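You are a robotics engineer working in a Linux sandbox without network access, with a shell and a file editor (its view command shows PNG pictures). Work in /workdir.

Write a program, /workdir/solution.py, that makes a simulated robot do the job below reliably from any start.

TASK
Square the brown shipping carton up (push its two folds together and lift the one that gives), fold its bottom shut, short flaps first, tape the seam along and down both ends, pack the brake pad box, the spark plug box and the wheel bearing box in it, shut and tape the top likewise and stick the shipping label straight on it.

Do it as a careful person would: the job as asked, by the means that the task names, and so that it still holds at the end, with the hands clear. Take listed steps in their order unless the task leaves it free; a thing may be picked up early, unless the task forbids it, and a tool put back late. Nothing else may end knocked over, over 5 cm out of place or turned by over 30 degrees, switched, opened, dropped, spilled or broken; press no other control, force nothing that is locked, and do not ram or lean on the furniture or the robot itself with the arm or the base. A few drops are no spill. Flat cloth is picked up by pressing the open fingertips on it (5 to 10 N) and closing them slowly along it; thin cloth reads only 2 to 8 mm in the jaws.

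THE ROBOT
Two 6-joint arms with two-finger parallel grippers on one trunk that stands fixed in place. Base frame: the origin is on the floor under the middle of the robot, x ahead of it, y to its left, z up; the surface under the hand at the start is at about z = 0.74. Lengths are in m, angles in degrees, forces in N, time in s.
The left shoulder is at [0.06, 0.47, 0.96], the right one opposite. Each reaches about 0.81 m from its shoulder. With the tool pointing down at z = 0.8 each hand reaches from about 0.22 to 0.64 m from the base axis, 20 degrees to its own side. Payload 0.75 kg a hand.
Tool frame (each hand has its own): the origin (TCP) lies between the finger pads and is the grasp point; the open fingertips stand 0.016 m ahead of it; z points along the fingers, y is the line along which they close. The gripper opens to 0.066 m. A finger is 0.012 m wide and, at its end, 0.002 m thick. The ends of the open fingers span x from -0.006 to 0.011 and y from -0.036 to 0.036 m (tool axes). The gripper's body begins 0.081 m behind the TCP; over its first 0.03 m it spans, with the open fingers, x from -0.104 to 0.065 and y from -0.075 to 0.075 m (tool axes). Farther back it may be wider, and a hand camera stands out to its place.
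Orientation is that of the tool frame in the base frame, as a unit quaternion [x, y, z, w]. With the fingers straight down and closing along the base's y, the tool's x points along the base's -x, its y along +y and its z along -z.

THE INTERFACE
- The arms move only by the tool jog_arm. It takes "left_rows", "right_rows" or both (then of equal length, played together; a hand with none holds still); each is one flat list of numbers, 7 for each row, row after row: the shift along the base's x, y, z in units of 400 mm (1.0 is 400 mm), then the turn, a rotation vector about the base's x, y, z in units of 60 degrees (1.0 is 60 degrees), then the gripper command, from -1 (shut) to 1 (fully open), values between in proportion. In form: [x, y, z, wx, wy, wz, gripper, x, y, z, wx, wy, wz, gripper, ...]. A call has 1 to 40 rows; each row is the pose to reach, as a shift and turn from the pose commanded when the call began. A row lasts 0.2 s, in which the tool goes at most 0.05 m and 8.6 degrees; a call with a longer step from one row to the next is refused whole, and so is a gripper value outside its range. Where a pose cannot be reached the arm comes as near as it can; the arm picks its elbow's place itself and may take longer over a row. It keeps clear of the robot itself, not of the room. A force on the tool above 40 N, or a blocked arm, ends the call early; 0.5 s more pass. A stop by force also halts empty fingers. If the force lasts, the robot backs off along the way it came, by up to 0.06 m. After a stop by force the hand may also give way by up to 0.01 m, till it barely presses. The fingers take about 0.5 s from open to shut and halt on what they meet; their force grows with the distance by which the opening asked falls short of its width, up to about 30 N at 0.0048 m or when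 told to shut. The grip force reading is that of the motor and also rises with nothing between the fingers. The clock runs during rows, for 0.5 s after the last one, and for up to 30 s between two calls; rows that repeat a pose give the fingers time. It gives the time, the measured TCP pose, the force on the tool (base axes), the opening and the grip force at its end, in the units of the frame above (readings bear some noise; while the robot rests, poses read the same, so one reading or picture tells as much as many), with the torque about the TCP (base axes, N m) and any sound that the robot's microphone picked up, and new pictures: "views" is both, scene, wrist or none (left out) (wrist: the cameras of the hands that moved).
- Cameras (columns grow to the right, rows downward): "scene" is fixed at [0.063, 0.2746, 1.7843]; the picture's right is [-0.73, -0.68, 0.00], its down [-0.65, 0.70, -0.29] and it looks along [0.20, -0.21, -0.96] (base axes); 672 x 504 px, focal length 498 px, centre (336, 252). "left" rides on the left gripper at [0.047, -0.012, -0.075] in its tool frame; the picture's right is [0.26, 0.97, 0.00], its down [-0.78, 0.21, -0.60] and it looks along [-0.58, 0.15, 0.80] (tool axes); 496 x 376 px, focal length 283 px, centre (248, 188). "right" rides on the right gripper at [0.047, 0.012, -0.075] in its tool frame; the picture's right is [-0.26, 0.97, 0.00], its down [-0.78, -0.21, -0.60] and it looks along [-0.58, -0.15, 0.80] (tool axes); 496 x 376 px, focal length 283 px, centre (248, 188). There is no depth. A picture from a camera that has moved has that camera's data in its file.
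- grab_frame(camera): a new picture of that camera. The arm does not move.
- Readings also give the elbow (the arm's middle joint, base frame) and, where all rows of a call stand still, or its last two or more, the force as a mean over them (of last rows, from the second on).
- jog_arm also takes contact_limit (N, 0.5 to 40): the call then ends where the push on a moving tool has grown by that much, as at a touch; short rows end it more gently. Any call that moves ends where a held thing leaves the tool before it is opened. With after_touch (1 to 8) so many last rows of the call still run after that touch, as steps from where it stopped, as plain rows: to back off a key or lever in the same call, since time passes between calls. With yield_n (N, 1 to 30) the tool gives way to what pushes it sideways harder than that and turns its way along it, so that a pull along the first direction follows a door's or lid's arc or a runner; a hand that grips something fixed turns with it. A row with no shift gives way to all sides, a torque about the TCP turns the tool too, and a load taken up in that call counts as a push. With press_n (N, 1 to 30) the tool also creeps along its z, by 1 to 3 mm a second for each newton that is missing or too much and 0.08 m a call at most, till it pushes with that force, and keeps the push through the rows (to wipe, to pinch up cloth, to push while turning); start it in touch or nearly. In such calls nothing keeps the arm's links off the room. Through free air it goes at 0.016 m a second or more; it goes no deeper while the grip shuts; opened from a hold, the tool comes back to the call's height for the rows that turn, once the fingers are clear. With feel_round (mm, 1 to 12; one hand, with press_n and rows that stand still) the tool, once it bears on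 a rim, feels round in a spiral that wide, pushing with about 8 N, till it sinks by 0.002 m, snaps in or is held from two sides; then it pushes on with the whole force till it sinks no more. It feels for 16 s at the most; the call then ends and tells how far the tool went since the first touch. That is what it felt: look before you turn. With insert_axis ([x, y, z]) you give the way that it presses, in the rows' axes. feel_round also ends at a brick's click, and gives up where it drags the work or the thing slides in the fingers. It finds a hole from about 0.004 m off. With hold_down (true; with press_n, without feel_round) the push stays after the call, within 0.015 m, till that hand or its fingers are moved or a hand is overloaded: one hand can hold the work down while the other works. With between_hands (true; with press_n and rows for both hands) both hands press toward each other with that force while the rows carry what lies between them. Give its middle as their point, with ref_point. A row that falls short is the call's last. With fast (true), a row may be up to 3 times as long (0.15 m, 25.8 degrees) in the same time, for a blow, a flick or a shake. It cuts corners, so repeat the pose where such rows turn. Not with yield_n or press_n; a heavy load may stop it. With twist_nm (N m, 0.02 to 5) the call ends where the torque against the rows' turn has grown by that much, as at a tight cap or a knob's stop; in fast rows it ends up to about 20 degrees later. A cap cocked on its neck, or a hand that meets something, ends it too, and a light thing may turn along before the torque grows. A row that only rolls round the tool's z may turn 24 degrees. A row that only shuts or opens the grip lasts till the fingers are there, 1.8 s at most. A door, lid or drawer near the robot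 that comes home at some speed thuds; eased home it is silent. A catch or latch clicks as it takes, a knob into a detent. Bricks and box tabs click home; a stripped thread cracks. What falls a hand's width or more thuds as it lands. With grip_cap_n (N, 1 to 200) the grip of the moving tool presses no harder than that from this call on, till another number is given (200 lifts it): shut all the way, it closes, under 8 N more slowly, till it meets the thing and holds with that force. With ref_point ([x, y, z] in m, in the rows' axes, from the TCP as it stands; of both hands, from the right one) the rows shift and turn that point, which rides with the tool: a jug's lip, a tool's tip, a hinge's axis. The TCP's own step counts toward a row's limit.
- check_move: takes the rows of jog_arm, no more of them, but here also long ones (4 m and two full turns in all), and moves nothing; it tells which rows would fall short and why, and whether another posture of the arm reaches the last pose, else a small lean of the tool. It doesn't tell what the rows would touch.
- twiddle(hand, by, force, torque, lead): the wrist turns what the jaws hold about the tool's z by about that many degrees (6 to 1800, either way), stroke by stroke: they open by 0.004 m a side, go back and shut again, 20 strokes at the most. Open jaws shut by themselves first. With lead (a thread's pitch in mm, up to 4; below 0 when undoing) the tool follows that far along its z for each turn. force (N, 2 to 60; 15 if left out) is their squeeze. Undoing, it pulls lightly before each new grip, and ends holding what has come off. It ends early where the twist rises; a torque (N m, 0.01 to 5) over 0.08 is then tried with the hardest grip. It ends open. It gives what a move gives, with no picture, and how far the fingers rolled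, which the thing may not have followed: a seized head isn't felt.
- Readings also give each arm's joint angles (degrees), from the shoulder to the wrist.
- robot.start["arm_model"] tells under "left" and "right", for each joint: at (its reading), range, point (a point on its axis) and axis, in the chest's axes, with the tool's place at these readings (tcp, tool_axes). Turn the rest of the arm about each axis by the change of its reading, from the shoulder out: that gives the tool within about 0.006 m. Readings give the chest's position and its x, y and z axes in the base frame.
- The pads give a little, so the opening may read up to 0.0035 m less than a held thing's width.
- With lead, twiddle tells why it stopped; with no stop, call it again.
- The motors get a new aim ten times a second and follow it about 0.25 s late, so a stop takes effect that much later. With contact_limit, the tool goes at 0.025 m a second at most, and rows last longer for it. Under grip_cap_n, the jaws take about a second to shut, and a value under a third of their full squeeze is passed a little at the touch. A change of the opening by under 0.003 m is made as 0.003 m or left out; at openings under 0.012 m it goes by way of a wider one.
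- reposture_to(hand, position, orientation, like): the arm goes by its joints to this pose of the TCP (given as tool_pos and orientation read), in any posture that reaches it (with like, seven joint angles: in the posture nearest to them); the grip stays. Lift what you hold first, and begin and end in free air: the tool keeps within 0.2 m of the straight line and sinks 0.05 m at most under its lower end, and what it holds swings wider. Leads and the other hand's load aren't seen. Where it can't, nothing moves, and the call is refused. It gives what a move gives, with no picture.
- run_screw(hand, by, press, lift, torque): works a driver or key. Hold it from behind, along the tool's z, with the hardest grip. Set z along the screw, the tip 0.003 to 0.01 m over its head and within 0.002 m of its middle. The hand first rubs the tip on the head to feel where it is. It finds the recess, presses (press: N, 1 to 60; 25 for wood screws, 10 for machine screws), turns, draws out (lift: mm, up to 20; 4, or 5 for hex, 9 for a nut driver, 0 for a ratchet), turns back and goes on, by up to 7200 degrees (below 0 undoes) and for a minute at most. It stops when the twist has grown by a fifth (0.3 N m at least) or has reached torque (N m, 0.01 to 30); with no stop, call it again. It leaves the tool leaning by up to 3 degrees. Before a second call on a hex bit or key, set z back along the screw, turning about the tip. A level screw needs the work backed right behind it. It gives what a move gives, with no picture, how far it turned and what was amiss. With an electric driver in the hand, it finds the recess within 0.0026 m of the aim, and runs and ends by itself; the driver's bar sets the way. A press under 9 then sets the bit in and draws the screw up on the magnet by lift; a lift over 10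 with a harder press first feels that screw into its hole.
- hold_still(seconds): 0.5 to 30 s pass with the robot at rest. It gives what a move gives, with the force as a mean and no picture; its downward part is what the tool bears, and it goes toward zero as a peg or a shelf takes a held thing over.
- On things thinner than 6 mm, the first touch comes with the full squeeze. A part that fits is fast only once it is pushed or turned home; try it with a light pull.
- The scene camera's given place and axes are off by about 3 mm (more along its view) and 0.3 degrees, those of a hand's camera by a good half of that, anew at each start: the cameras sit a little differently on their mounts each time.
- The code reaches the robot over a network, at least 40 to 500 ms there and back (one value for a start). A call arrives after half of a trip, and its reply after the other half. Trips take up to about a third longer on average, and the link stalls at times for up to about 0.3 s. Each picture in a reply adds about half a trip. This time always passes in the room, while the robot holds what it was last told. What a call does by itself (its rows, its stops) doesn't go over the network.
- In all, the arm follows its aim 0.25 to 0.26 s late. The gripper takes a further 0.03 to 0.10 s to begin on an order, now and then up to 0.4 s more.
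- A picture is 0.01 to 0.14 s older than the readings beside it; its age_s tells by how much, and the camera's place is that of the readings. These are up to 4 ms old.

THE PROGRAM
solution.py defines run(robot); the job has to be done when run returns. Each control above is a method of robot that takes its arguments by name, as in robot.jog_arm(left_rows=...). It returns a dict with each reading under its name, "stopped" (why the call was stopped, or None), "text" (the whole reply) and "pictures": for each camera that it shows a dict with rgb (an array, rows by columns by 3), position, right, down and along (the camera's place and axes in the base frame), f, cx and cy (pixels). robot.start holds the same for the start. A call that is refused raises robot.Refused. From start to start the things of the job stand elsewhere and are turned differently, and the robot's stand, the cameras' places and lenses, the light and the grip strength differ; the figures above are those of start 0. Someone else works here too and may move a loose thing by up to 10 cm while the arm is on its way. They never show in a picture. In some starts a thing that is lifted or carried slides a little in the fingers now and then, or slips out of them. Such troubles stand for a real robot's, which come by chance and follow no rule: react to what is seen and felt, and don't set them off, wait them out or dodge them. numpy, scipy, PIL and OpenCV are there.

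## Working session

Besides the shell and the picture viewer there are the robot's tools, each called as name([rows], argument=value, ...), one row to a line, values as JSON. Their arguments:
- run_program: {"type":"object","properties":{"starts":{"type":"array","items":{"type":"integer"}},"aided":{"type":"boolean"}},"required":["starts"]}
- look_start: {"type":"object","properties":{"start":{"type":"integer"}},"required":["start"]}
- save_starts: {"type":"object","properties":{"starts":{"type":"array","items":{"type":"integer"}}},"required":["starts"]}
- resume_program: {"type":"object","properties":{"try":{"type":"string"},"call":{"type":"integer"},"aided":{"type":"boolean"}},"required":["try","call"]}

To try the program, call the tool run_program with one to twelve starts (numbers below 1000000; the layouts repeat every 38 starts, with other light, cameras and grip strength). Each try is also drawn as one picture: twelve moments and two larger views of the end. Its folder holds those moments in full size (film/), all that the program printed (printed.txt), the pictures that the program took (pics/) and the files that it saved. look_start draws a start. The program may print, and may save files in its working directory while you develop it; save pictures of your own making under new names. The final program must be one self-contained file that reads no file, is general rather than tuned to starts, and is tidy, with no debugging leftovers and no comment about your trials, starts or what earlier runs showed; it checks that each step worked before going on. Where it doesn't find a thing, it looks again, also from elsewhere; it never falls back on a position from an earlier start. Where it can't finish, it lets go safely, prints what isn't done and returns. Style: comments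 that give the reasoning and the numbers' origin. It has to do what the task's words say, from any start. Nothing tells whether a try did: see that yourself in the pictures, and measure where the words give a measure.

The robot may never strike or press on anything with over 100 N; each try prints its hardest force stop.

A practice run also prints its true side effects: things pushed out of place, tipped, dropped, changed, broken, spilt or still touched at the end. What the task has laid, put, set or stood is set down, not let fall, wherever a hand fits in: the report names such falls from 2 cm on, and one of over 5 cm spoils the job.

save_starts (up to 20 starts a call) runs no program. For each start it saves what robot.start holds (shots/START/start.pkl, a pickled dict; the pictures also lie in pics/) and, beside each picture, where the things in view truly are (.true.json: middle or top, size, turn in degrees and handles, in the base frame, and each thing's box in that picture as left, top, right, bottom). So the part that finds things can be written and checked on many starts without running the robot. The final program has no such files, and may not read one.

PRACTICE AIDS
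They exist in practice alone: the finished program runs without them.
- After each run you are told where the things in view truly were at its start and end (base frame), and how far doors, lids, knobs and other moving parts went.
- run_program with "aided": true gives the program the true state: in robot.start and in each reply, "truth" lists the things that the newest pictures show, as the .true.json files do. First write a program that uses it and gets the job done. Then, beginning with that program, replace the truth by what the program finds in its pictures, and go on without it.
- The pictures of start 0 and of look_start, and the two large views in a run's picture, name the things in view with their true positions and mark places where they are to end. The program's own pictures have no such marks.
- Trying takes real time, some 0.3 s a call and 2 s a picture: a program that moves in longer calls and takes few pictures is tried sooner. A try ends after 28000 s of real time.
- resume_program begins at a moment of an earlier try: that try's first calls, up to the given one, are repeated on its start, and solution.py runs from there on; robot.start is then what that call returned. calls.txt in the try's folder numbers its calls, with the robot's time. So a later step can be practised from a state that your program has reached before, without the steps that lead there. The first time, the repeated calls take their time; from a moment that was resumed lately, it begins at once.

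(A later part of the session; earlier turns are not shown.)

```bash
cd /workdir; cat src/p4_job.py | sed -n 330,660p
```

```text
        """A crease has taken all the set that it will after some 12 seconds."""
        if min(arm.lag()[2] for arm in self.arms) < -0.012:
            raise Trouble('the flaps do not go down')
        self.rig.wait(14)

    def fold_short_flaps(self):
        """Both at once, so that the pushes cancel. A level push would shear the carton, whose
        corners are softer than the flaps' creases, so the fold is begun from above: the sloping
        back of a finger slides down the flap's edge. A crease springs back by 44 degrees, so the
        flaps are held well below level, or the long flaps would jam on them."""
        carton, rig, hinge = self.find_carton(OPEN_FLAPS, SHORT_SHUT), self.rig, self.hinge

        def hands(angle, lean, back=0.0, newtons=4, gap=BOARD):
            """With back, the flap's edge lies that far up the finger; else the tip is on its face.
            The hands' rails pass each other only if the jaws are open or the hands lean outward."""
            poses, opening = {}, OPEN * (angle < 55)
            for arm in self.arms:
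                out = -arm.side * carton.u
                point, normal = on_flap(carton, out, hinge, angle, FLAP if back else 0.055, gap)
                # Slanted by 13 degrees, the lump on the hand's side passes inside the upright long flap.
                axes = rot(carton.u, 13) @ tilt(azimuth(-out), lean, -90 * arm.side)
                push = -newtons * (unit(out + Z) if back else normal)
                poses[arm] = (*at(point, axes, jaw(axes, -out, back, opening)), opening, push)
            return poses

        plough = [(0, -12, 0.010, 0), (5, -12, 0.014, 3), (15, -12, 0.020, 3), (25, -12, 0.025, 3), (36, -12, 0, 3)]
        press = [(55, 12), (72, 16), (90, 17), (106, 16), (122, 14), (138, 9), (153, 2)]
        start = hands(0, -12, 0.01, 0, 0.02)
        rig.travel({arm: [(start[arm][0] + 0.04 * Z, start[arm][1], OPEN)] + [hands(*s)[arm] for s in press] for arm in self.arms})
        self.confirm(carton)
        rig.place(start, speed=0.08)
        self.both(hands, plough, speed=0.025)
        self.check('plough')  # DEBUG
        self.both(hands, press[:1], turn=10)
        self.check('shut')  # DEBUG
        self.both(hands, press[1:] + [(*press[-1], 0, 7)])      # till the fingers' backs lie on the creases
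        self.check('deep')  # DEBUG
        self.set_creases()
        self.both(hands, [(*s, 0, 0) for s in press[-2:0:-1]], speed=0.08)
        self.rise(hinge + FLAP + 0.05)
        self.check('short done')  # DEBUG

    def fold_long_flaps(self):
        """Both at once with the shut fingertips, and held shut long enough for the creases to set.
        They spring back to about 50 degrees, from where one hand can press both down."""
        carton, rig, hinge = self.find_carton(SHORT_SHUT, HALF_BENT, RESTING), self.rig, self.hinge
        extra = {arm: np.zeros(3) for arm in self.arms}

        def hands(angle, radius, share=1.0, gap=BOARD):
            poses = {}
            for arm in self.arms:
                out = arm.side * carton.v
                point, normal = on_flap(carton, out, hinge, angle, radius, gap)
                axes = tilt(azimuth(-out) + 40 * (arm is self.left), np.interp(angle, [55, 82], [45, 50]))
                edge = TIP - 0.006 * np.clip(5 * axes[:, 0] @ normal, -1, 1) * X
                moment = 0.4 * min(angle / 44, 1)       # N m, as a crease resists
                poses[arm] = (*at(point, axes, edge), 0.0, share * (extra[arm] - moment / radius * normal))
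            return poses

        steps = [(10, 0.066), (20, 0.065), (30, 0.064), (42, 0.063), (55, 0.062), (70, 0.061), (82, 0.060), (90, 0.060)]
        rig.travel({arm: [hands(0, 0.125, 0, 0.035)[arm]] + [hands(*s)[arm] for s in steps] for arm in self.arms})
        self.confirm(carton)
        rig.place(hands(0, 0.066, 0, 0.024), speed=0.08)
        self.both(hands, [(0, 0.066)], speed=0.02)
        for step in steps:
            self.both(hands, [step], speed=0.03 if step[0] < 60 else 0.05)
            if step[0] in (55, 90): self.check(step[0])  # DEBUG
            for arm in self.arms:       # creases differ: add the push that the hand's lag shows to be missing
                extra[arm] += 0.6 * np.linalg.solve(arm.give() + 0.001 * np.eye(3), arm.lag())
        self.set_creases()
        self.both(hands, [(80, 0.06, 0.6), (65, 0.06, 0.25), (50, 0.06, 0), (30, 0.06, 0), (30, 0.075, 0, 0.03)])
        self.rise(hinge + FLAP + 0.05)
        self.check('long done')  # DEBUG

    # -------------------------------------------------------------- turning the carton

    def bring_to_work(self):
        """Pinch a long flap and move the carton by it. The hands reach the long flaps and the seam
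        only when the seam points away from the robot."""
        rig, hand = self.rig, self.right

        def pinch(carton, height, opening):
            return carton(0, -HALF_WIDE, self.hinge + height), tilt(carton.yaw + 180, 22), opening

        for _ in range(3):
            start = self.find_carton(OPEN_FLAPS)
            if np.linalg.norm(start.centre - self.work.centre) < 0.016 and abs(start.yaw - self.work.yaw) < 5:
                return
            # Dragging shears the carton; going a little too far and back undoes that.
            way = [pinch(start.toward(self.work, f), 0.0685, 0.0) for f in [*np.linspace(0, 1.2, 13), 1]]
            rig.travel({hand: [pinch(start, 0.135, OPEN)] + way})
            self.confirm(start)
            rig.place({hand: pinch(start, 0.0675, OPEN)}, speed=0.08)
            rig.grip(hand, 0)
            rig.move({hand: way}, turn=20, speed=0.05, touching=True)
            rig.grip(hand, 0.04)
            self.rise(self.hinge + 0.135, hand)
            self.carton = self.work
        self.find_carton(OPEN_FLAPS)

    def quarter_turn(self, half, first, last, rolls, by, left_opening):
        """Clamp the carton between the hands, turn it and set it down. First and last are the grip's
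        spot and height and the hands' pitch. The hands are never quite square to the walls: with
        their jaws parallel, only one fingertip of each may touch, and the carton would swing between
        these two. So the jaws lie crosswise, or one hand is shut."""
        def clamp(share, lift=0.0, gap=0.0, newtons=0):
            grip, pitch, poses = first[0].toward(last[0], share), first[2] + share * (last[2] - first[2]), {}
            # Following this height, the edge over which the carton tips stays level.
            height = TABLE + first[1] * cos(90 * share) + last[1] * sin(90 * share) + lift
            for arm, roll, opening in zip(self.arms, rolls, (left_opening, OPEN)):
                out = arm.side * grip.v
                axes = rot(grip.v, roll + by * share) @ tilt(azimuth(-out), 90)
                axes = rot(grip.u, arm.side * pitch) @ axes
                poses[arm] = (*at(grip(0, 0, height) + (half + BOARD + gap) * out, axes), opening, -newtons * out)
            return poses

        turn = [(share, 0.022, 0, 9) for share in np.linspace(0, 1, 7)]
        self.rig.travel({arm: [clamp(0, 0.12, 0.03)[arm]] + [clamp(*step)[arm] for step in turn] for arm in self.arms})
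        self.confirm(first[0])
        self.rig.place(clamp(0, 0, 0.025))
        self.both(clamp, [(0,), (0, 0, 0, 9)], speed=0.03)
        self.check('clamped')  # DEBUG
        self.both(clamp, turn, speed=0.06, turn=25)
        self.check('turned')  # DEBUG
        lift = self.rig.set_down(lambda lift: clamp(1, lift, 0, 9), (0.007, 0, -0.008))
        self.both(clamp, [(1, lift), (1, lift + 0.008, 0.03)], speed=0.03)
        self.check('quarter')  # DEBUG
        self.rise(TABLE + 0.32)

    def turn_over(self):
        """Two quarter turns about the carton's width, with a look and a new grip in between.
        What shows of the tape on top tells how far the carton has got: all of it, its end, or none."""
        for _ in range(5):
            view = self.scene()
            on_end, end_fit = find_on_end(view, self.work)
            flat, _, flat_fit = find_standing(view, self.work, BOTTOM_UP, SHUT)
            print('fits', end_fit, flat_fit)  # DEBUG
            if flat_fit > 0.5 and taped(view, flat, -0.11, 0.11, BOTTOM_UP + BOARD):
                self.quarter_turn(HALF_WIDE, (flat.moved(0.015), 0.148, 3), (self.work.moved(-0.025, 0, 12), 0.139, 3), (45, 45), -90, 0.0)
            elif end_fit > 0.5 and taped(view, on_end, -0.083, -0.055, TABLE + 2 * (HALF_LONG + BOARD)):
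                # This grip ends at the walls' rim, as high as it can be, for the hands to stay off the table.
                self.quarter_turn(HALF_WIDE, (on_end, 0.145, 2), (self.work.moved(-0.021, 0, 3), 0.0955, 11), (90, 90), -90, 0.0)
            else:
                self.hinge, self.carton = UPRIGHT, self.work
                self.find_carton(OPEN_FLAPS, view=view)
                return
        raise Trouble('the carton does not turn over')

    # -------------------------------------------------------------- tape

    def take_gun(self):
        """The gun's weight may turn it in the jaws till its handle rests on the hand's body, with the hand leaning
        some 50 degrees to it. The hand takes it leaning as far as the platform allows, so that it swings little.
        The wrist is all but straight here, so the hand goes up and down by the shoulder and elbow alone."""
        rig, hand, gun = self.rig, self.right, self.locate('gun')
        grip = gun(*GUN_GRIP[:2], GUN_MIDDLE + GUN_GRIP[2])
        axes = tilt(gun.yaw, np.interp(grip[0], [0.3, 0.375], [17, 38]), 180)
        rig.travel({hand: (grip, axes)}, 0.2, 0.055)
        shift, turn = self.look_closely(hand, ['red'], gun_bodies(*gun.centre[:2], gun.yaw), grip)
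        grip, axes = grip + shift, rot(Z, turn) @ axes
        rig.place({hand: hand.over(grip, axes, 0.04)}, speed=0.1)
        rig.lower(hand, (grip, axes))
        rig.grip(hand, 0)
        if abs(hand.width - 0.022) > 0.004:
            raise Trouble('the hand missed the handle')
        self.gun_home = self.gun_home or Spot(np.maximum(grip[:2], [0.362, -1]), gun.yaw + turn)      # nearer, the hand meets the platform
        hand.holding = 'gun'
        rig.move({hand: (*hand.over(grip, axes, 0.06), None, 3 * Z)}, speed=0.05, touching=True)
        hand.push = np.zeros(3)
        self.seat, hand.contact = GUN_SEAT, GUN_SEAT.T @ (GUN_ROLLER - GUN_GRIP)
        hand.load, hand.load_at = GUN_WEIGHT, GUN_SEAT.T @ (0.03 * X - GUN_GRIP)
        rig.hoist(hand, 0.26)

    def return_gun(self):
        rig, hand, grip, axes = self.rig, self.right, self.gun_home(0, 0, GUN_MIDDLE + GUN_GRIP[2]), rot(Z, self.gun_home.yaw) @ GUN_SEAT
        rig.travel({hand: (grip, axes)}, 0.32, 0.06)
        rig.place({hand: hand.over(grip, axes, 0.03)}, speed=0.1)
        hand.unload()
        rig.set_down(lambda height: {hand: (grip + height * Z, axes)}, (0.007, 0.002, -0.003))
        rig.grip(hand, OPEN)
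        rig.hoist(hand, 0.2)

    def tape_seam(self):
        """A strip that has gone wrong is taped over when this is tried again."""
        strip = Strip(self, self.find_carton(RESTING, SHUT))
        self.take_gun()
        try:
            strip.lay()
        finally:
            strip.withdraw()
        self.recover()
        self.check('returned', 'scene', 'gun')  # DEBUG
        carton, top = self.find_carton(SHUT), self.hinge + BOARD
        self.show_tape(self.view)  # DEBUG
        if not taped(self.view, carton, -0.11, 0.11, top):
            raise Trouble('the tape does not cover the seam')

    # -------------------------------------------------------------- packing

    def grasp_for(self, name, box, carton):
        """The most room that can be left round the hand, and the grip's spot and shift along the box for that."""
        length, width, _ = BOXES[name]
        arm, obstacles, choices = self.nearer_arm(box), self.obstacles(name) + [PLATFORM, carton], []
        for turn in range(0, 360, 90 if length == width else 180):
            for shift in (0, -0.012, 0.012):
                spot = box.moved(0, 0, turn).moved(shift)
                poses = [(spot(0, 0, TABLE + height), tilt(spot.yaw, 0), min(width + 0.016, OPEN)) for height in (0.024, 0.05, 0.08, 0.14)]
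                room = clearance(np.vstack([hand_points(*pose) for pose in poses]), obstacles)
                twist = abs(wrap(spot.yaw - azimuth(box.centre - arm.shoulder)))
                choices.append((min(room, 0.012) - 0.2 * abs(shift) - twist * 1e-5 - (twist > 160), room, spot, shift))
        return max(choices, key=lambda c: c[0])[1:]

    def slide_box(self, name, carton, room_at):
        """Draw a box to where it has or leaves more room, with the fingertips on its top."""
        rig, box, (length, width, height) = self.rig, self.things[name], BOXES[name]
        arm, obstacles = self.nearer_arm(box), self.obstacles(name) + [PLATFORM, carton]

        def on_top(spot, above=0.0, newtons=0):
            return (*at(spot(0, 0, TABLE + height + above), tilt(spot.yaw, 0)), 0.0, -newtons * Z)

        def room(spot):
            return min(clearance(hand_points(*on_top(spot)), obstacles), 0.015) - 1e-5 * abs(wrap(spot.yaw - azimuth(box.centre - arm.shoulder)))

        def merit(shift):
            path = np.vstack([cuboid(Spot(box.centre + f * shift, box.yaw), length, width, TABLE, TABLE) for f in (0.3, 0.6, 1)])
            return (min(room_at(Spot(box.centre + shift, box.yaw)), 0.02) + 2 * min(clearance(path, obstacles), 0.005)
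                    + min(path[:, 0].min() - self.edge, 0) - 0.05 * np.linalg.norm(shift))

        press = max((box.moved(along, 0, turn) for along in (0, -0.2 * length, 0.2 * length) for turn in range(0, 360, 45)), key=room)
        shift = max((distance * heading(a) for distance in (0.025, 0.05) for a in range(0, 360, 30)), key=merit)
        goal = Spot(press.centre + shift, press.yaw)
        print('slide box', box, press, np.round(shift, 3), room(press), merit(shift))  # DEBUG
        rig.travel({arm: on_top(press, 0.2)})
        rig.place({arm: on_top(press, 0.02)})
        rig.move({arm: [on_top(press), on_top(press, 0, 4), on_top(goal, 0, 4), on_top(goal), on_top(goal, 0.02)]}, speed=0.03, touching=True)
        self.rise(1.0, arm)

    def pack(self, name, side, floor):
        """The hand's rail (0.15 m) only just fits across the carton (0.17 m). Leaning the hand
        sideways puts the box down beside the middle, so that there is room for two rows."""
        rig, (length, width, height) = self.rig, BOXES[name]
        for slides_left in (2, 1, 0):
            carton = self.find_carton(OPEN_FLAPS)
            if self.is_packed(name):
                return
            box = self.locate(name, self.view)
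            arm, walls = self.nearer_arm(box), Block(carton, 2 * HALF_LONG + 0.01, 2 * HALF_WIDE + 0.01, UPRIGHT + FLAP)
            room, spot, along = self.grasp_for(name, box, walls)
            print('grasp', arm.name, round(room, 3), spot, along)  # DEBUG
            if room > 0.004 or not slides_left:
                break
            self.slide_box(name, walls, lambda place: self.grasp_for(name, place, walls)[0])
        grip, axes, opening = spot(0, 0, TABLE + 0.024), tilt(spot.yaw, 0), min(width + 0.016, OPEN)
        self.park(*(a for a in self.arms if a is not arm))
        rig.travel({arm: [(grip + 0.22 * Z, axes, OPEN), (grip, axes)]})
        rig.place({arm: (grip + 0.075 * Z, axes)})
        shift, turn = self.look_closely(arm, [BOX_COLOURS[name], 'white'], [cuboid(box, length, width, TABLE, TABLE + height)], grip)
        grip, axes = grip + shift, rot(Z, turn) @ axes
        rig.place({arm: (grip + 0.035 * Z, axes, opening)}, speed=0.08)
        rig.lower(arm, (grip, axes))
        rig.grip(arm, 0, 12)
        print(name, arm.width)  # DEBUG
        if abs(arm.width - width) > 0.005:
            raise Trouble('the hand missed the box')
        arm.holding, self.taken_from[name] = name, (grip, axes)
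        rig.move({arm: (grip + 0.22 * Z, axes)})
        axes = rot(carton.u, side * 20) @ tilt(carton.yaw, 0)
        low = floor + 0.024 * cos(20) + width / 2 * sin(20)

        def inside(level, aside=0.0):
            """The rail's low end passes the one flap's edge at 0.88 m, its high end the other's at 0.83 m."""
            across = np.interp(level, [0.8, 0.812, 0.84, 0.865], [0.032, 0.02, 0.02, 0.038])
            return carton(along - 0.003, side * (across + aside), level), axes

        rig.travel({arm: [inside(0.985), inside(low)]})
        self.confirm(carton)
        rig.place({arm: inside(0.97)})
        aside = 0.0
        for level in np.arange(0.895, 0.805, -0.012):
            for tries_left in (2, 1, 0):
                rig.move({arm: inside(level, aside)}, speed=0.05, touching=True)
                if arm.lag()[2] > -0.014:
                    break
                print('BLOCKED', level, arm.lag())  # DEBUG
                if not tries_left:
                    raise Trouble('the hand does not get into the carton')
                aside += 0.012 if level > 0.84 else -0.012
                rig.move({arm: [(arm.pos + 0.015 * Z, None), (inside(level, aside)[0] + 0.035 * Z, None)]}, speed=0.05)
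        rig.move({arm: inside(low - 0.005, aside)}, speed=0.05, touching=True)
        self.check('down', arm.name, name)  # DEBUG
        arm.holding = None
        rig.grip(arm, OPEN)
        rig.move({arm: [inside(level, aside) for level in (0.825, 0.84, 0.865, 0.985)]}, speed=0.08)
        self.check('packed', arm.name, 'box')  # DEBUG
        self.find_carton(OPEN_FLAPS)
        if not self.is_packed(name):
            raise Trouble('the box does not lie in the carton')

    def is_packed(self, name):
        """Whether the box's colour shows inside the carton, where the walls may hide it from the scene camera."""
        def shows(view):
            plan = view.plan(view.mask(BOX_COLOURS[name]), self.carton, np.arange(-0.1, 0.1, 0.002), np.arange(-0.075, 0.075, 0.002), FLOOR + 0.03)
            print('inside', name, round(np.sum(plan > 0.6) * 0.002 ** 2 / np.prod(BOXES[name][:2]), 2))  # DEBUG
            return np.sum(plan > 0.6) * 0.002 ** 2 > 0.2 * np.prod(BOXES[name][:2])

        shows(self.view)  # DEBUG
        if name not in self.taken_from:
            return False
        if not shows(self.view):
            self.rig.travel({self.left: (self.carton(-0.02, 0, 1.02), tilt(self.carton.yaw, -20), OPEN)})
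            if not shows(View(self.rig.look('left'))):
                return False
        del self.things[name]
        return True

    # -------------------------------------------------------------- the label

    def stick_label(self):
        """Pinch the end that stands out over the feeder, lay the other end on a long flap, and hold
        it there with the right hand while the left one comes off the glue. Then wipe it down."""
        rig, left, right, top, shelf = self.rig, self.left, self.right, UPRIGHT + BOARD, TABLE + FEEDER[2]
        carton, label = self.find_carton(SHUT), self.locate('label', self.view)

        def hold(spot, along, height, opening=None):
            """The hand comes from a little aside, where the wrist is clear of its ends and of the platform."""
            return (*at(spot(along, 0, height), tilt(spot.yaw, 65, 90) @ rot(Y, 15)), opening)

        rig.travel({left: [hold(label, -0.1, shelf + 0.2, OPEN), hold(label, -0.046, shelf)]})
        rig.place({left: hold(label, -0.1, shelf + 0.025)}, speed=0.1)
        shift, turn = self.look_closely(left, ['white'], [cuboid(label, *LABEL, shelf, shelf)], label(0, 0, shelf), 0.003)
        # From this low, the bright label looks a little larger than it is, and so 7 mm nearer.
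```

```bash
cd /workdir; cat src/p4_job.py | sed -n 660,960p
```

```text
        # From this low, the bright label looks a little larger than it is, and so 7 mm nearer.
        label, shelf = Spot(label.centre + shift, label.yaw + turn).moved(0.007), shelf + shift[2]
        rig.place({left: hold(label, -0.085, shelf, 0.03)}, speed=0.08)
        rig.place({left: hold(label, -0.046, shelf)}, speed=0.04)
        rig.grip(left, 0)
        left.holding = 'label'
        rig.move({left: [hold(label, -0.04, shelf + 0.03), hold(label, -0.02, shelf + 0.08), hold(label, -0.02, shelf + 0.15)]},
                 speed=0.05, touching=True)
        self.check('lifted', 'scene', 'label')  # DEBUG
        goal = carton.moved(0, 0.042)
        rig.travel({left: hold(goal, -0.017, top + 0.12)})
        rig.place({left: hold(goal, -0.017, top + 0.095)})
        self.check('hover', 'scene', 'ship')  # DEBUG
        # The label hangs at 45 degrees; its far end stays put while the hand sinks round it.
        rig.move({left: [hold(goal, -0.017, top + 0.07), hold(goal, -0.03, top + 0.052), hold(goal, -0.032, top + 0.049)]},
                 speed=0.03, touching=True)

        def dab(across, height, newtons=0):
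            return (*at(goal(0.04, across, top + height), tilt(carton.yaw + 120, 20 - 220 * across)), 0.0, -newtons * Z)

        def wipe(along, opening, height=0.0, newtons=0):
            return (*at(goal(along, 0, top + height), tilt(carton.yaw, 35), TIP + 0.004 * X), opening, -newtons * Z)

        rig.travel({right: dab(0, 0.09)})
        rig.move({right: [dab(0, 0.012), dab(0, 0, 4)]}, speed=0.04, touching=True)
        self.check('dab', 'scene', 'ship')  # DEBUG
        left.holding = None
        rig.grip(left, 0.014)
        rig.move({left: [hold(goal, -0.075, top + 0.048), hold(goal, -0.10, top + 0.09)]}, speed=0.03, touching=True)
        rig.move({right: [dab(0, 0), dab(0, 0.025), dab(-0.1, 0.025), dab(-0.1, 0.008), dab(-0.1, 0, 10)]}, speed=0.05, touching=True)
        rig.travel({left: wipe(0.03, 0.016, 0.07)})
        for opening in (0.016, 0.05):
            rig.move({left: [wipe(0.03, opening, 0.03)]})
            rig.move({left: [wipe(0.045, opening, 0.01), wipe(0.045, opening, 0, 3), wipe(-0.055, opening, 0, 3), wipe(-0.055, opening),
                             wipe(-0.055, opening, 0.03)]}, speed=0.04, touching=True)
            self.check('wiped', 'scene', 'ship')  # DEBUG
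        rig.move({right: [dab(-0.1, 0), dab(-0.1, 0.03)]}, speed=0.05)
        self.rise(top + 0.12)
        carton = self.find_carton(SHUT)
        self.check('end', 'scene', 'ship')  # DEBUG
        stuck, share = find_stuck_label(self.view, goal, top)
        print('label', np.round(1000 * (stuck.centre - carton.centre) @ carton.axes), round(stuck.yaw - carton.yaw, 1), round(share, 2))  # DEBUG
        if share < 0.5:
            raise Trouble('the label does not lie on the carton')
        if abs(stuck.yaw - carton.yaw) > 6:
            print(f'The label is {abs(stuck.yaw - carton.yaw):.0f} degrees askew.')

    def steps(self):
        return [('square the carton up', self.square),
                ('stand it up', self.stand_up),
                ('turn it', self.bring_to_work),
                ("fold the bottom's short flaps", self.fold_short_flaps),
                ("fold the bottom's long flaps", self.fold_long_flaps),
                ('tape the bottom', self.tape_seam),
                ('turn the carton over', self.turn_over),
                ('set it straight', self.bring_to_work),
                ('pack the brake pad box', lambda: self.pack('brake pad box', -1, FLOOR)),
                ('pack the spark plug box', lambda: self.pack('spark plug box', 1, FLOOR)),
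                ('pack the wheel bearing box', lambda: self.pack('wheel bearing box', 1, FLOOR + BOXES['spark plug box'][2])),
                ("fold the top's short flaps", self.fold_short_flaps),
                ("fold the top's long flaps", self.fold_long_flaps),
                ('tape the top', self.tape_seam),
                ('stick the label on', self.stick_label)]


class Strip:
    """One strip of tape: up the far wall, along the seam and down the near wall, while the left hand
    holds the flaps down. The tape takes hold from about 5 N on a wall and 9 N on the springy top, with
    the roller square to the card and within some 15 mm of the seam. It is heard to rip off the roll
    every 26 mm, and to snap when it is cut. The gun is a long lever on the arm's errors, so the left
    hand's camera has to tell where the roller is."""

    END = HALF_LONG + BOARD + ROLLER_RADIUS     # where the roller's axis is when it runs on a wall
    STEEP = 63                                  # with less rake, the blade is near the wall; with more, the hand meets the platform

    def __init__(self, job, carton):
        self.job, self.rig, self.left, self.right, self.carton = job, job.rig, job.left, job.right, carton
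        self.top = job.hinge + BOARD
        self.upright = np.c_[-Z, carton.u, -carton.v]       # the gun's axes with its handle straight up
        self.off = np.zeros(3)      # what to add to the roller's place to get the arm's aim
        self.lean = 0               # of the handle, to the right

    def pressing(self, along, across, height, axes, opening, newtons):
        return (*at(self.carton(along, across, self.top + height), axes, TIP + 0.004 * X), opening, -newtons * Z)

    def astride(self, height, newtons=0):
        return self.pressing(-0.03 - height / 2, 0, height, tilt(self.carton.yaw, 38), OPEN, newtons)

    def beside(self, height, newtons=0):
        return self.pressing(-0.03, 0.06, height, tilt(self.carton.yaw - 50, 45), 0.0, newtons)

    def behind(self, height, newtons=0):
        return self.pressing(-0.06, 0, height, rot(self.carton.u, -6) @ tilt(self.carton.yaw - 180, 24), OPEN, newtons)

    def roller(self, along, height, rake, forward=0, down=0):
        """Rake: how far the handle leans ahead of the roller, from upright."""
        axes = self.upright @ rot(Z, rake) @ rot(Y, self.lean) @ self.job.seat
        pose = at(self.carton(along, 0, self.top + height) + self.off, axes, self.right.contact)
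        return self.right.within_reach(*pose, None, forward * self.carton.u - down * Z, about=self.right.contact)

    def roll(self, *steps, speed=0.03, wait=0):
        """Gives what was heard on the way."""
        before = len(self.rig.heard)
        self.rig.move({self.right: [self.roller(*step) for step in steps]}, speed=speed, turn=15, touching=True, wait=wait)
        self.true = self.job.check_gun(steps[-1], self.top)  # DEBUG
        return self.rig.heard[before:]

    def check_whole(self):
        if 'snap' in self.rig.heard:
            raise Trouble('the tape has torn')

    def hover(self, *step, speed=0.05):
        self.rig.place({self.right: self.roller(*step)}, within=0.002, speed=speed)

    def feel(self, direction):
        """Take the surface to be where the roller has come to rest."""
        self.off -= direction * (self.right.lag() @ direction)

    def seen(self, place, swing):
        """The roller is at this place, and the gun has swung to the left by this angle about its grip."""
        pivot = self.job.seat.T @ rot(Y, swing) @ self.job.seat
        self.job.seat, self.right.contact = self.job.seat @ pivot.T, pivot @ self.right.contact
        self.off = self.right.point() - place

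    def view(self, ahead):
        card = corners(np.arange(-3, 4) * 0.006 - (0.02 if ahead > 0 else 0.06), [-0.034, -0.03, 0.03, 0.034], [self.top])
        view = View(self.rig.look('left'), self.carton.placed(card))
        DATA.append(dict(picture=self.rig.last['pictures']['left'], carton=(*self.carton.centre[:2], self.carton.yaw), top=self.top, ahead=ahead))  # DEBUG
        if not any(view.settle_on(self.carton, self.top, ahead, taped) for taped in ((False, True) if ahead > 0 else (True,))):
            raise Trouble('the seam is not where it should be')
        return view

    def sight_ahead(self):
        """Tells how far the roller was beside the seam."""
        self.hover(0.125, 0.04, 0, speed=0.15)
        self.job.check_gun('sight', self.top)  # DEBUG
        grip, gun = self.right.pos - self.off, self.right.axes @ self.job.seat.T
        self.ahead = self.view(1)
        swing, shift, share = find_swing(self.ahead, grip, gun)
        if share < 0.4:
            return np.inf
        place = grip + shift + gun @ rot(Y, swing) @ (GUN_ROLLER - GUN_GRIP)
        self.seen(place, swing)
        return abs((place - self.carton.centre) @ self.carton.v)

    def sight_back(self, aside):
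        """On the way here the handle keeps to the seam and the roller swings off it. Afterwards
        the roller runs that far aside to the left."""
        self.hover(-0.16, 0.014, self.STEEP)
        true = self.job.check_gun('back', self.top)  # DEBUG
        thought = self.right.point() - self.off
        place, match = find_roller(self.view(-1), self.carton, thought)
        print('roller', np.round(1000 * (place - self.carton(0, 0, self.top)) @ self.carton.axes), round(match, 2))  # DEBUG
        DATA[-1].update(true=true, thought=thought)  # DEBUG
        if match < 0.6:
            raise Trouble('the roller is not to be seen')
        place = place - aside * self.carton.v
        self.seen(place, math.degrees((place - thought) @ self.carton.v / (GUN_ROLLER - GUN_GRIP)[0]))

    def lay(self):
        rig, left, right, end = self.rig, self.left, self.right, self.END
        rig.travel({right: [self.roller(0.125, 0.12, 0), self.roller(end, 0, 0), self.roller(0, 0, 9), self.roller(-end, -0.05, self.STEEP)]})
        if abs(right.width - 0.022) > 0.002:
            raise Trouble('the gun has slid in the hand')
        rig.travel({left: self.astride(0.12)})
        self.job.confirm(self.carton)
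        rig.place({left: self.astride(0.055)}, speed=0.1)
        rig.move({left: [self.astride(0.035, 1), self.astride(0, 12), self.astride(0, 18)]}, speed=0.03, touching=True)
        self.sight_ahead()
        if not any(self.sight_ahead() < 0.008 for _ in range(3)):
            raise Trouble('the gun does not sit in the hand as it should')
        self.far_wall()
        self.seam()
        rig.move({left: [self.beside(0), self.beside(0.05)]}, speed=0.06)
        rig.travel({left: [self.behind(0.05), self.behind(0)]})
        rig.move({left: [self.behind(0.006), self.behind(0, 16)]}, speed=0.04, touching=True)
        self.near_wall()

    def withdraw(self):
        """From wherever the hands are. The carton is held till the gun is off it."""
        rig, left, right, carton = self.rig, self.left, self.right, self.carton
        along, _, height = (right.point() - self.off - carton(0, 0, self.top)) @ carton.axes
        back = 0.03 * np.sign(along) * (abs(along) > 0.11 and height < 0.01) * carton.u
        lift = max(0.05 - height, 0) * Z
        rig.move({right: [(right.pos, None, None, np.zeros(3)), (right.pos + back, None), (right.pos + back + lift, None)]}, speed=0.05, touching=True)
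        rig.move({left: [(left.pos, None, None, np.zeros(3)), (left.pos + 0.08 * Z, None)]}, speed=0.06)
        self.job.park(left)
        rig.move({right: self.roller(max(along, -self.END), 0.1, 20)})

    def far_wall(self):
        """The gun must not move back, or it tears the tape off; coming from below takes up the joints' slack."""
        end = self.END
        self.rig.move({self.right: [self.roller(end + 0.035, 0.03, 0), self.roller(end + 0.035, -0.064, 0)]}, speed=0.1)
        self.hover(end + 0.02, -0.048, 0)
        self.roll((end + 0.018, -0.047, 0))
        self.off[2] += max(self.right.lag()[2], 0)
        self.rig.heard.clear()
        for newtons, height in ((3, -0.047), (5, -0.045), (6.5, -0.043), (8, -0.04), (9, -0.036)):
            if 'rip' in self.roll((end, height, 0, -newtons), speed=0.02, wait=2):
                break
        else:
            raise Trouble('the tape does not take hold')
        self.roll((end, 0.0, 0, -np.clip(newtons + 1, 6, 8)), (end, 0.012, 0, -3), (end - 0.005, 0.03, 3))
        self.check_whole()

    def seam(self):
        """At a rake of 9 degrees, the roller lies under the grip; at others, this load twists the handle in the jaws."""
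        rig, left, right, carton = self.rig, self.left, self.right, self.carton

        def go(along):      # under this load the roller creeps to the right by 4.5 mm in 100
            self.off += 0.045 * (0.1 - along - self.run) * carton.v
            self.run = 0.1 - along
            self.roll((along, 0.008, 9, -2, 9))
            if along > 0.05: self.collect(along)  # DEBUG
            self.check_whole()
            if right.lag()[2] > 0.015:
                raise Trouble('the roller has left the seam')
            self.feel(Z)

        # The gun can swing to the right in the jaws, but not to the left, where it rests on the hand.
        # So it leans the safe way by a little.
        self.lean, self.run = 4, 0
        self.roll((0.102, 0.03, 9))
        self.roll((0.1, 0.008, 9, -1, 9))
        self.collect(0.1)  # DEBUG
        go(0.08)
        go(0.055)
        rig.move({left: [self.astride(0), self.astride(0.045)]}, speed=0.05)
        rig.move({left: [self.beside(0.045), self.beside(0.002)]}, speed=0.06)
        rig.move({left: self.beside(0, 16)}, touching=True)
        for along in (0.0, -0.05, -0.085):
            go(along)
        on_top = right.point()[2]
        for along in np.arange(-0.095, -0.15, -0.007):     # till it runs off the top, with its axis at -0.13
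            self.roll((along, 0.007, 9, -1, 9))
            if right.point()[2] < on_top - 0.006:
                break
        self.feel(carton.u)
        self.off += (along + 0.13) * carton.u - (0.045 * self.run + 0.003) * carton.v
        self.roll((-0.135, 0.014, 9))
        self.lean = 0
        self.roll((-0.152, 0.014, 30), (-0.16, 0.014, self.STEEP))
        self.check_whole()

    def near_wall(self):
        """The wall's push twists the handle and prises the jaws apart by some 1.5 mm. For each of
        these, the roller sinks by 9 mm and swings as far to the right."""
        right, end, loose = self.right, self.END, self.right.width

        def twist():
            return right.width - loose

        for _ in range(3):
            for _ in range(2):
                self.sight_back(np.clip(0.005 - 9 * twist(), 0, 0.005))
            heard, height, newtons, sunk, laid = [], -0.006, 3, twist(), 0.0
            self.hover(-0.155, height, self.STEEP)
            self.check_whole()
            while 'snap' not in heard and height - 9 * (twist() - sunk) > (-0.046 if laid > 0.028 else -0.058 if heard else -0.04):
                heard += self.roll((-end, height, self.STEEP, newtons))
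                self.feel(self.carton.u)
                if self.rig.heard:
                    laid = 9 * (twist() - sunk) - height
                if newtons >= 5 or twist() > 0.0016:
                    height -= 0.008
                if twist() > 0.0022:
                    newtons = max(newtons - 1, 4)
                elif newtons < (5 if heard else 7):
                    newtons += 1
            if heard:
                break
            self.roll((-end, height, self.STEEP), (-end - 0.025, height, self.STEEP), (-end - 0.025, 0.014, self.STEEP))
        # Brought upright, the gun sets its blade on the tape, 25 mm behind the roller.
        for rake in (self.STEEP, 54, 46, 38, 30):
            if 'snap' in heard:
                break
            heard += self.roll((-end, height, rake, 5 if rake > 40 else 7.5))
        self.roll((-end, height, rake), (-end - 0.03, height, 35))
        print('laid', laid)  # DEBUG
        if laid < 0.028:        # at the last rip; the tape goes on for up to 26 mm more
            raise Trouble('the tape does not reach down the near end')


def run(robot):
    """Each step begins by looking at how things stand, so it can simply be tried again."""
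    job = Job(robot)
    steps = job.steps()
    for done, (what, step) in enumerate(steps):
        print('=====', what, job.rig.time)  # DEBUG
        for _ in range(4):
            try:
                step()
                break
            except (Trouble, robot.Refused) as trouble:
                print(f'Trying to {what}: {trouble}.')
                job.check('trouble', 'scene', 'box', 'gun', 'ship')  # DEBUG
                job.recover()
        else:
            print('Not done: ' + '; '.join(what for what, _ in steps[done:]) + '.')
            return
    print('All done.')
```

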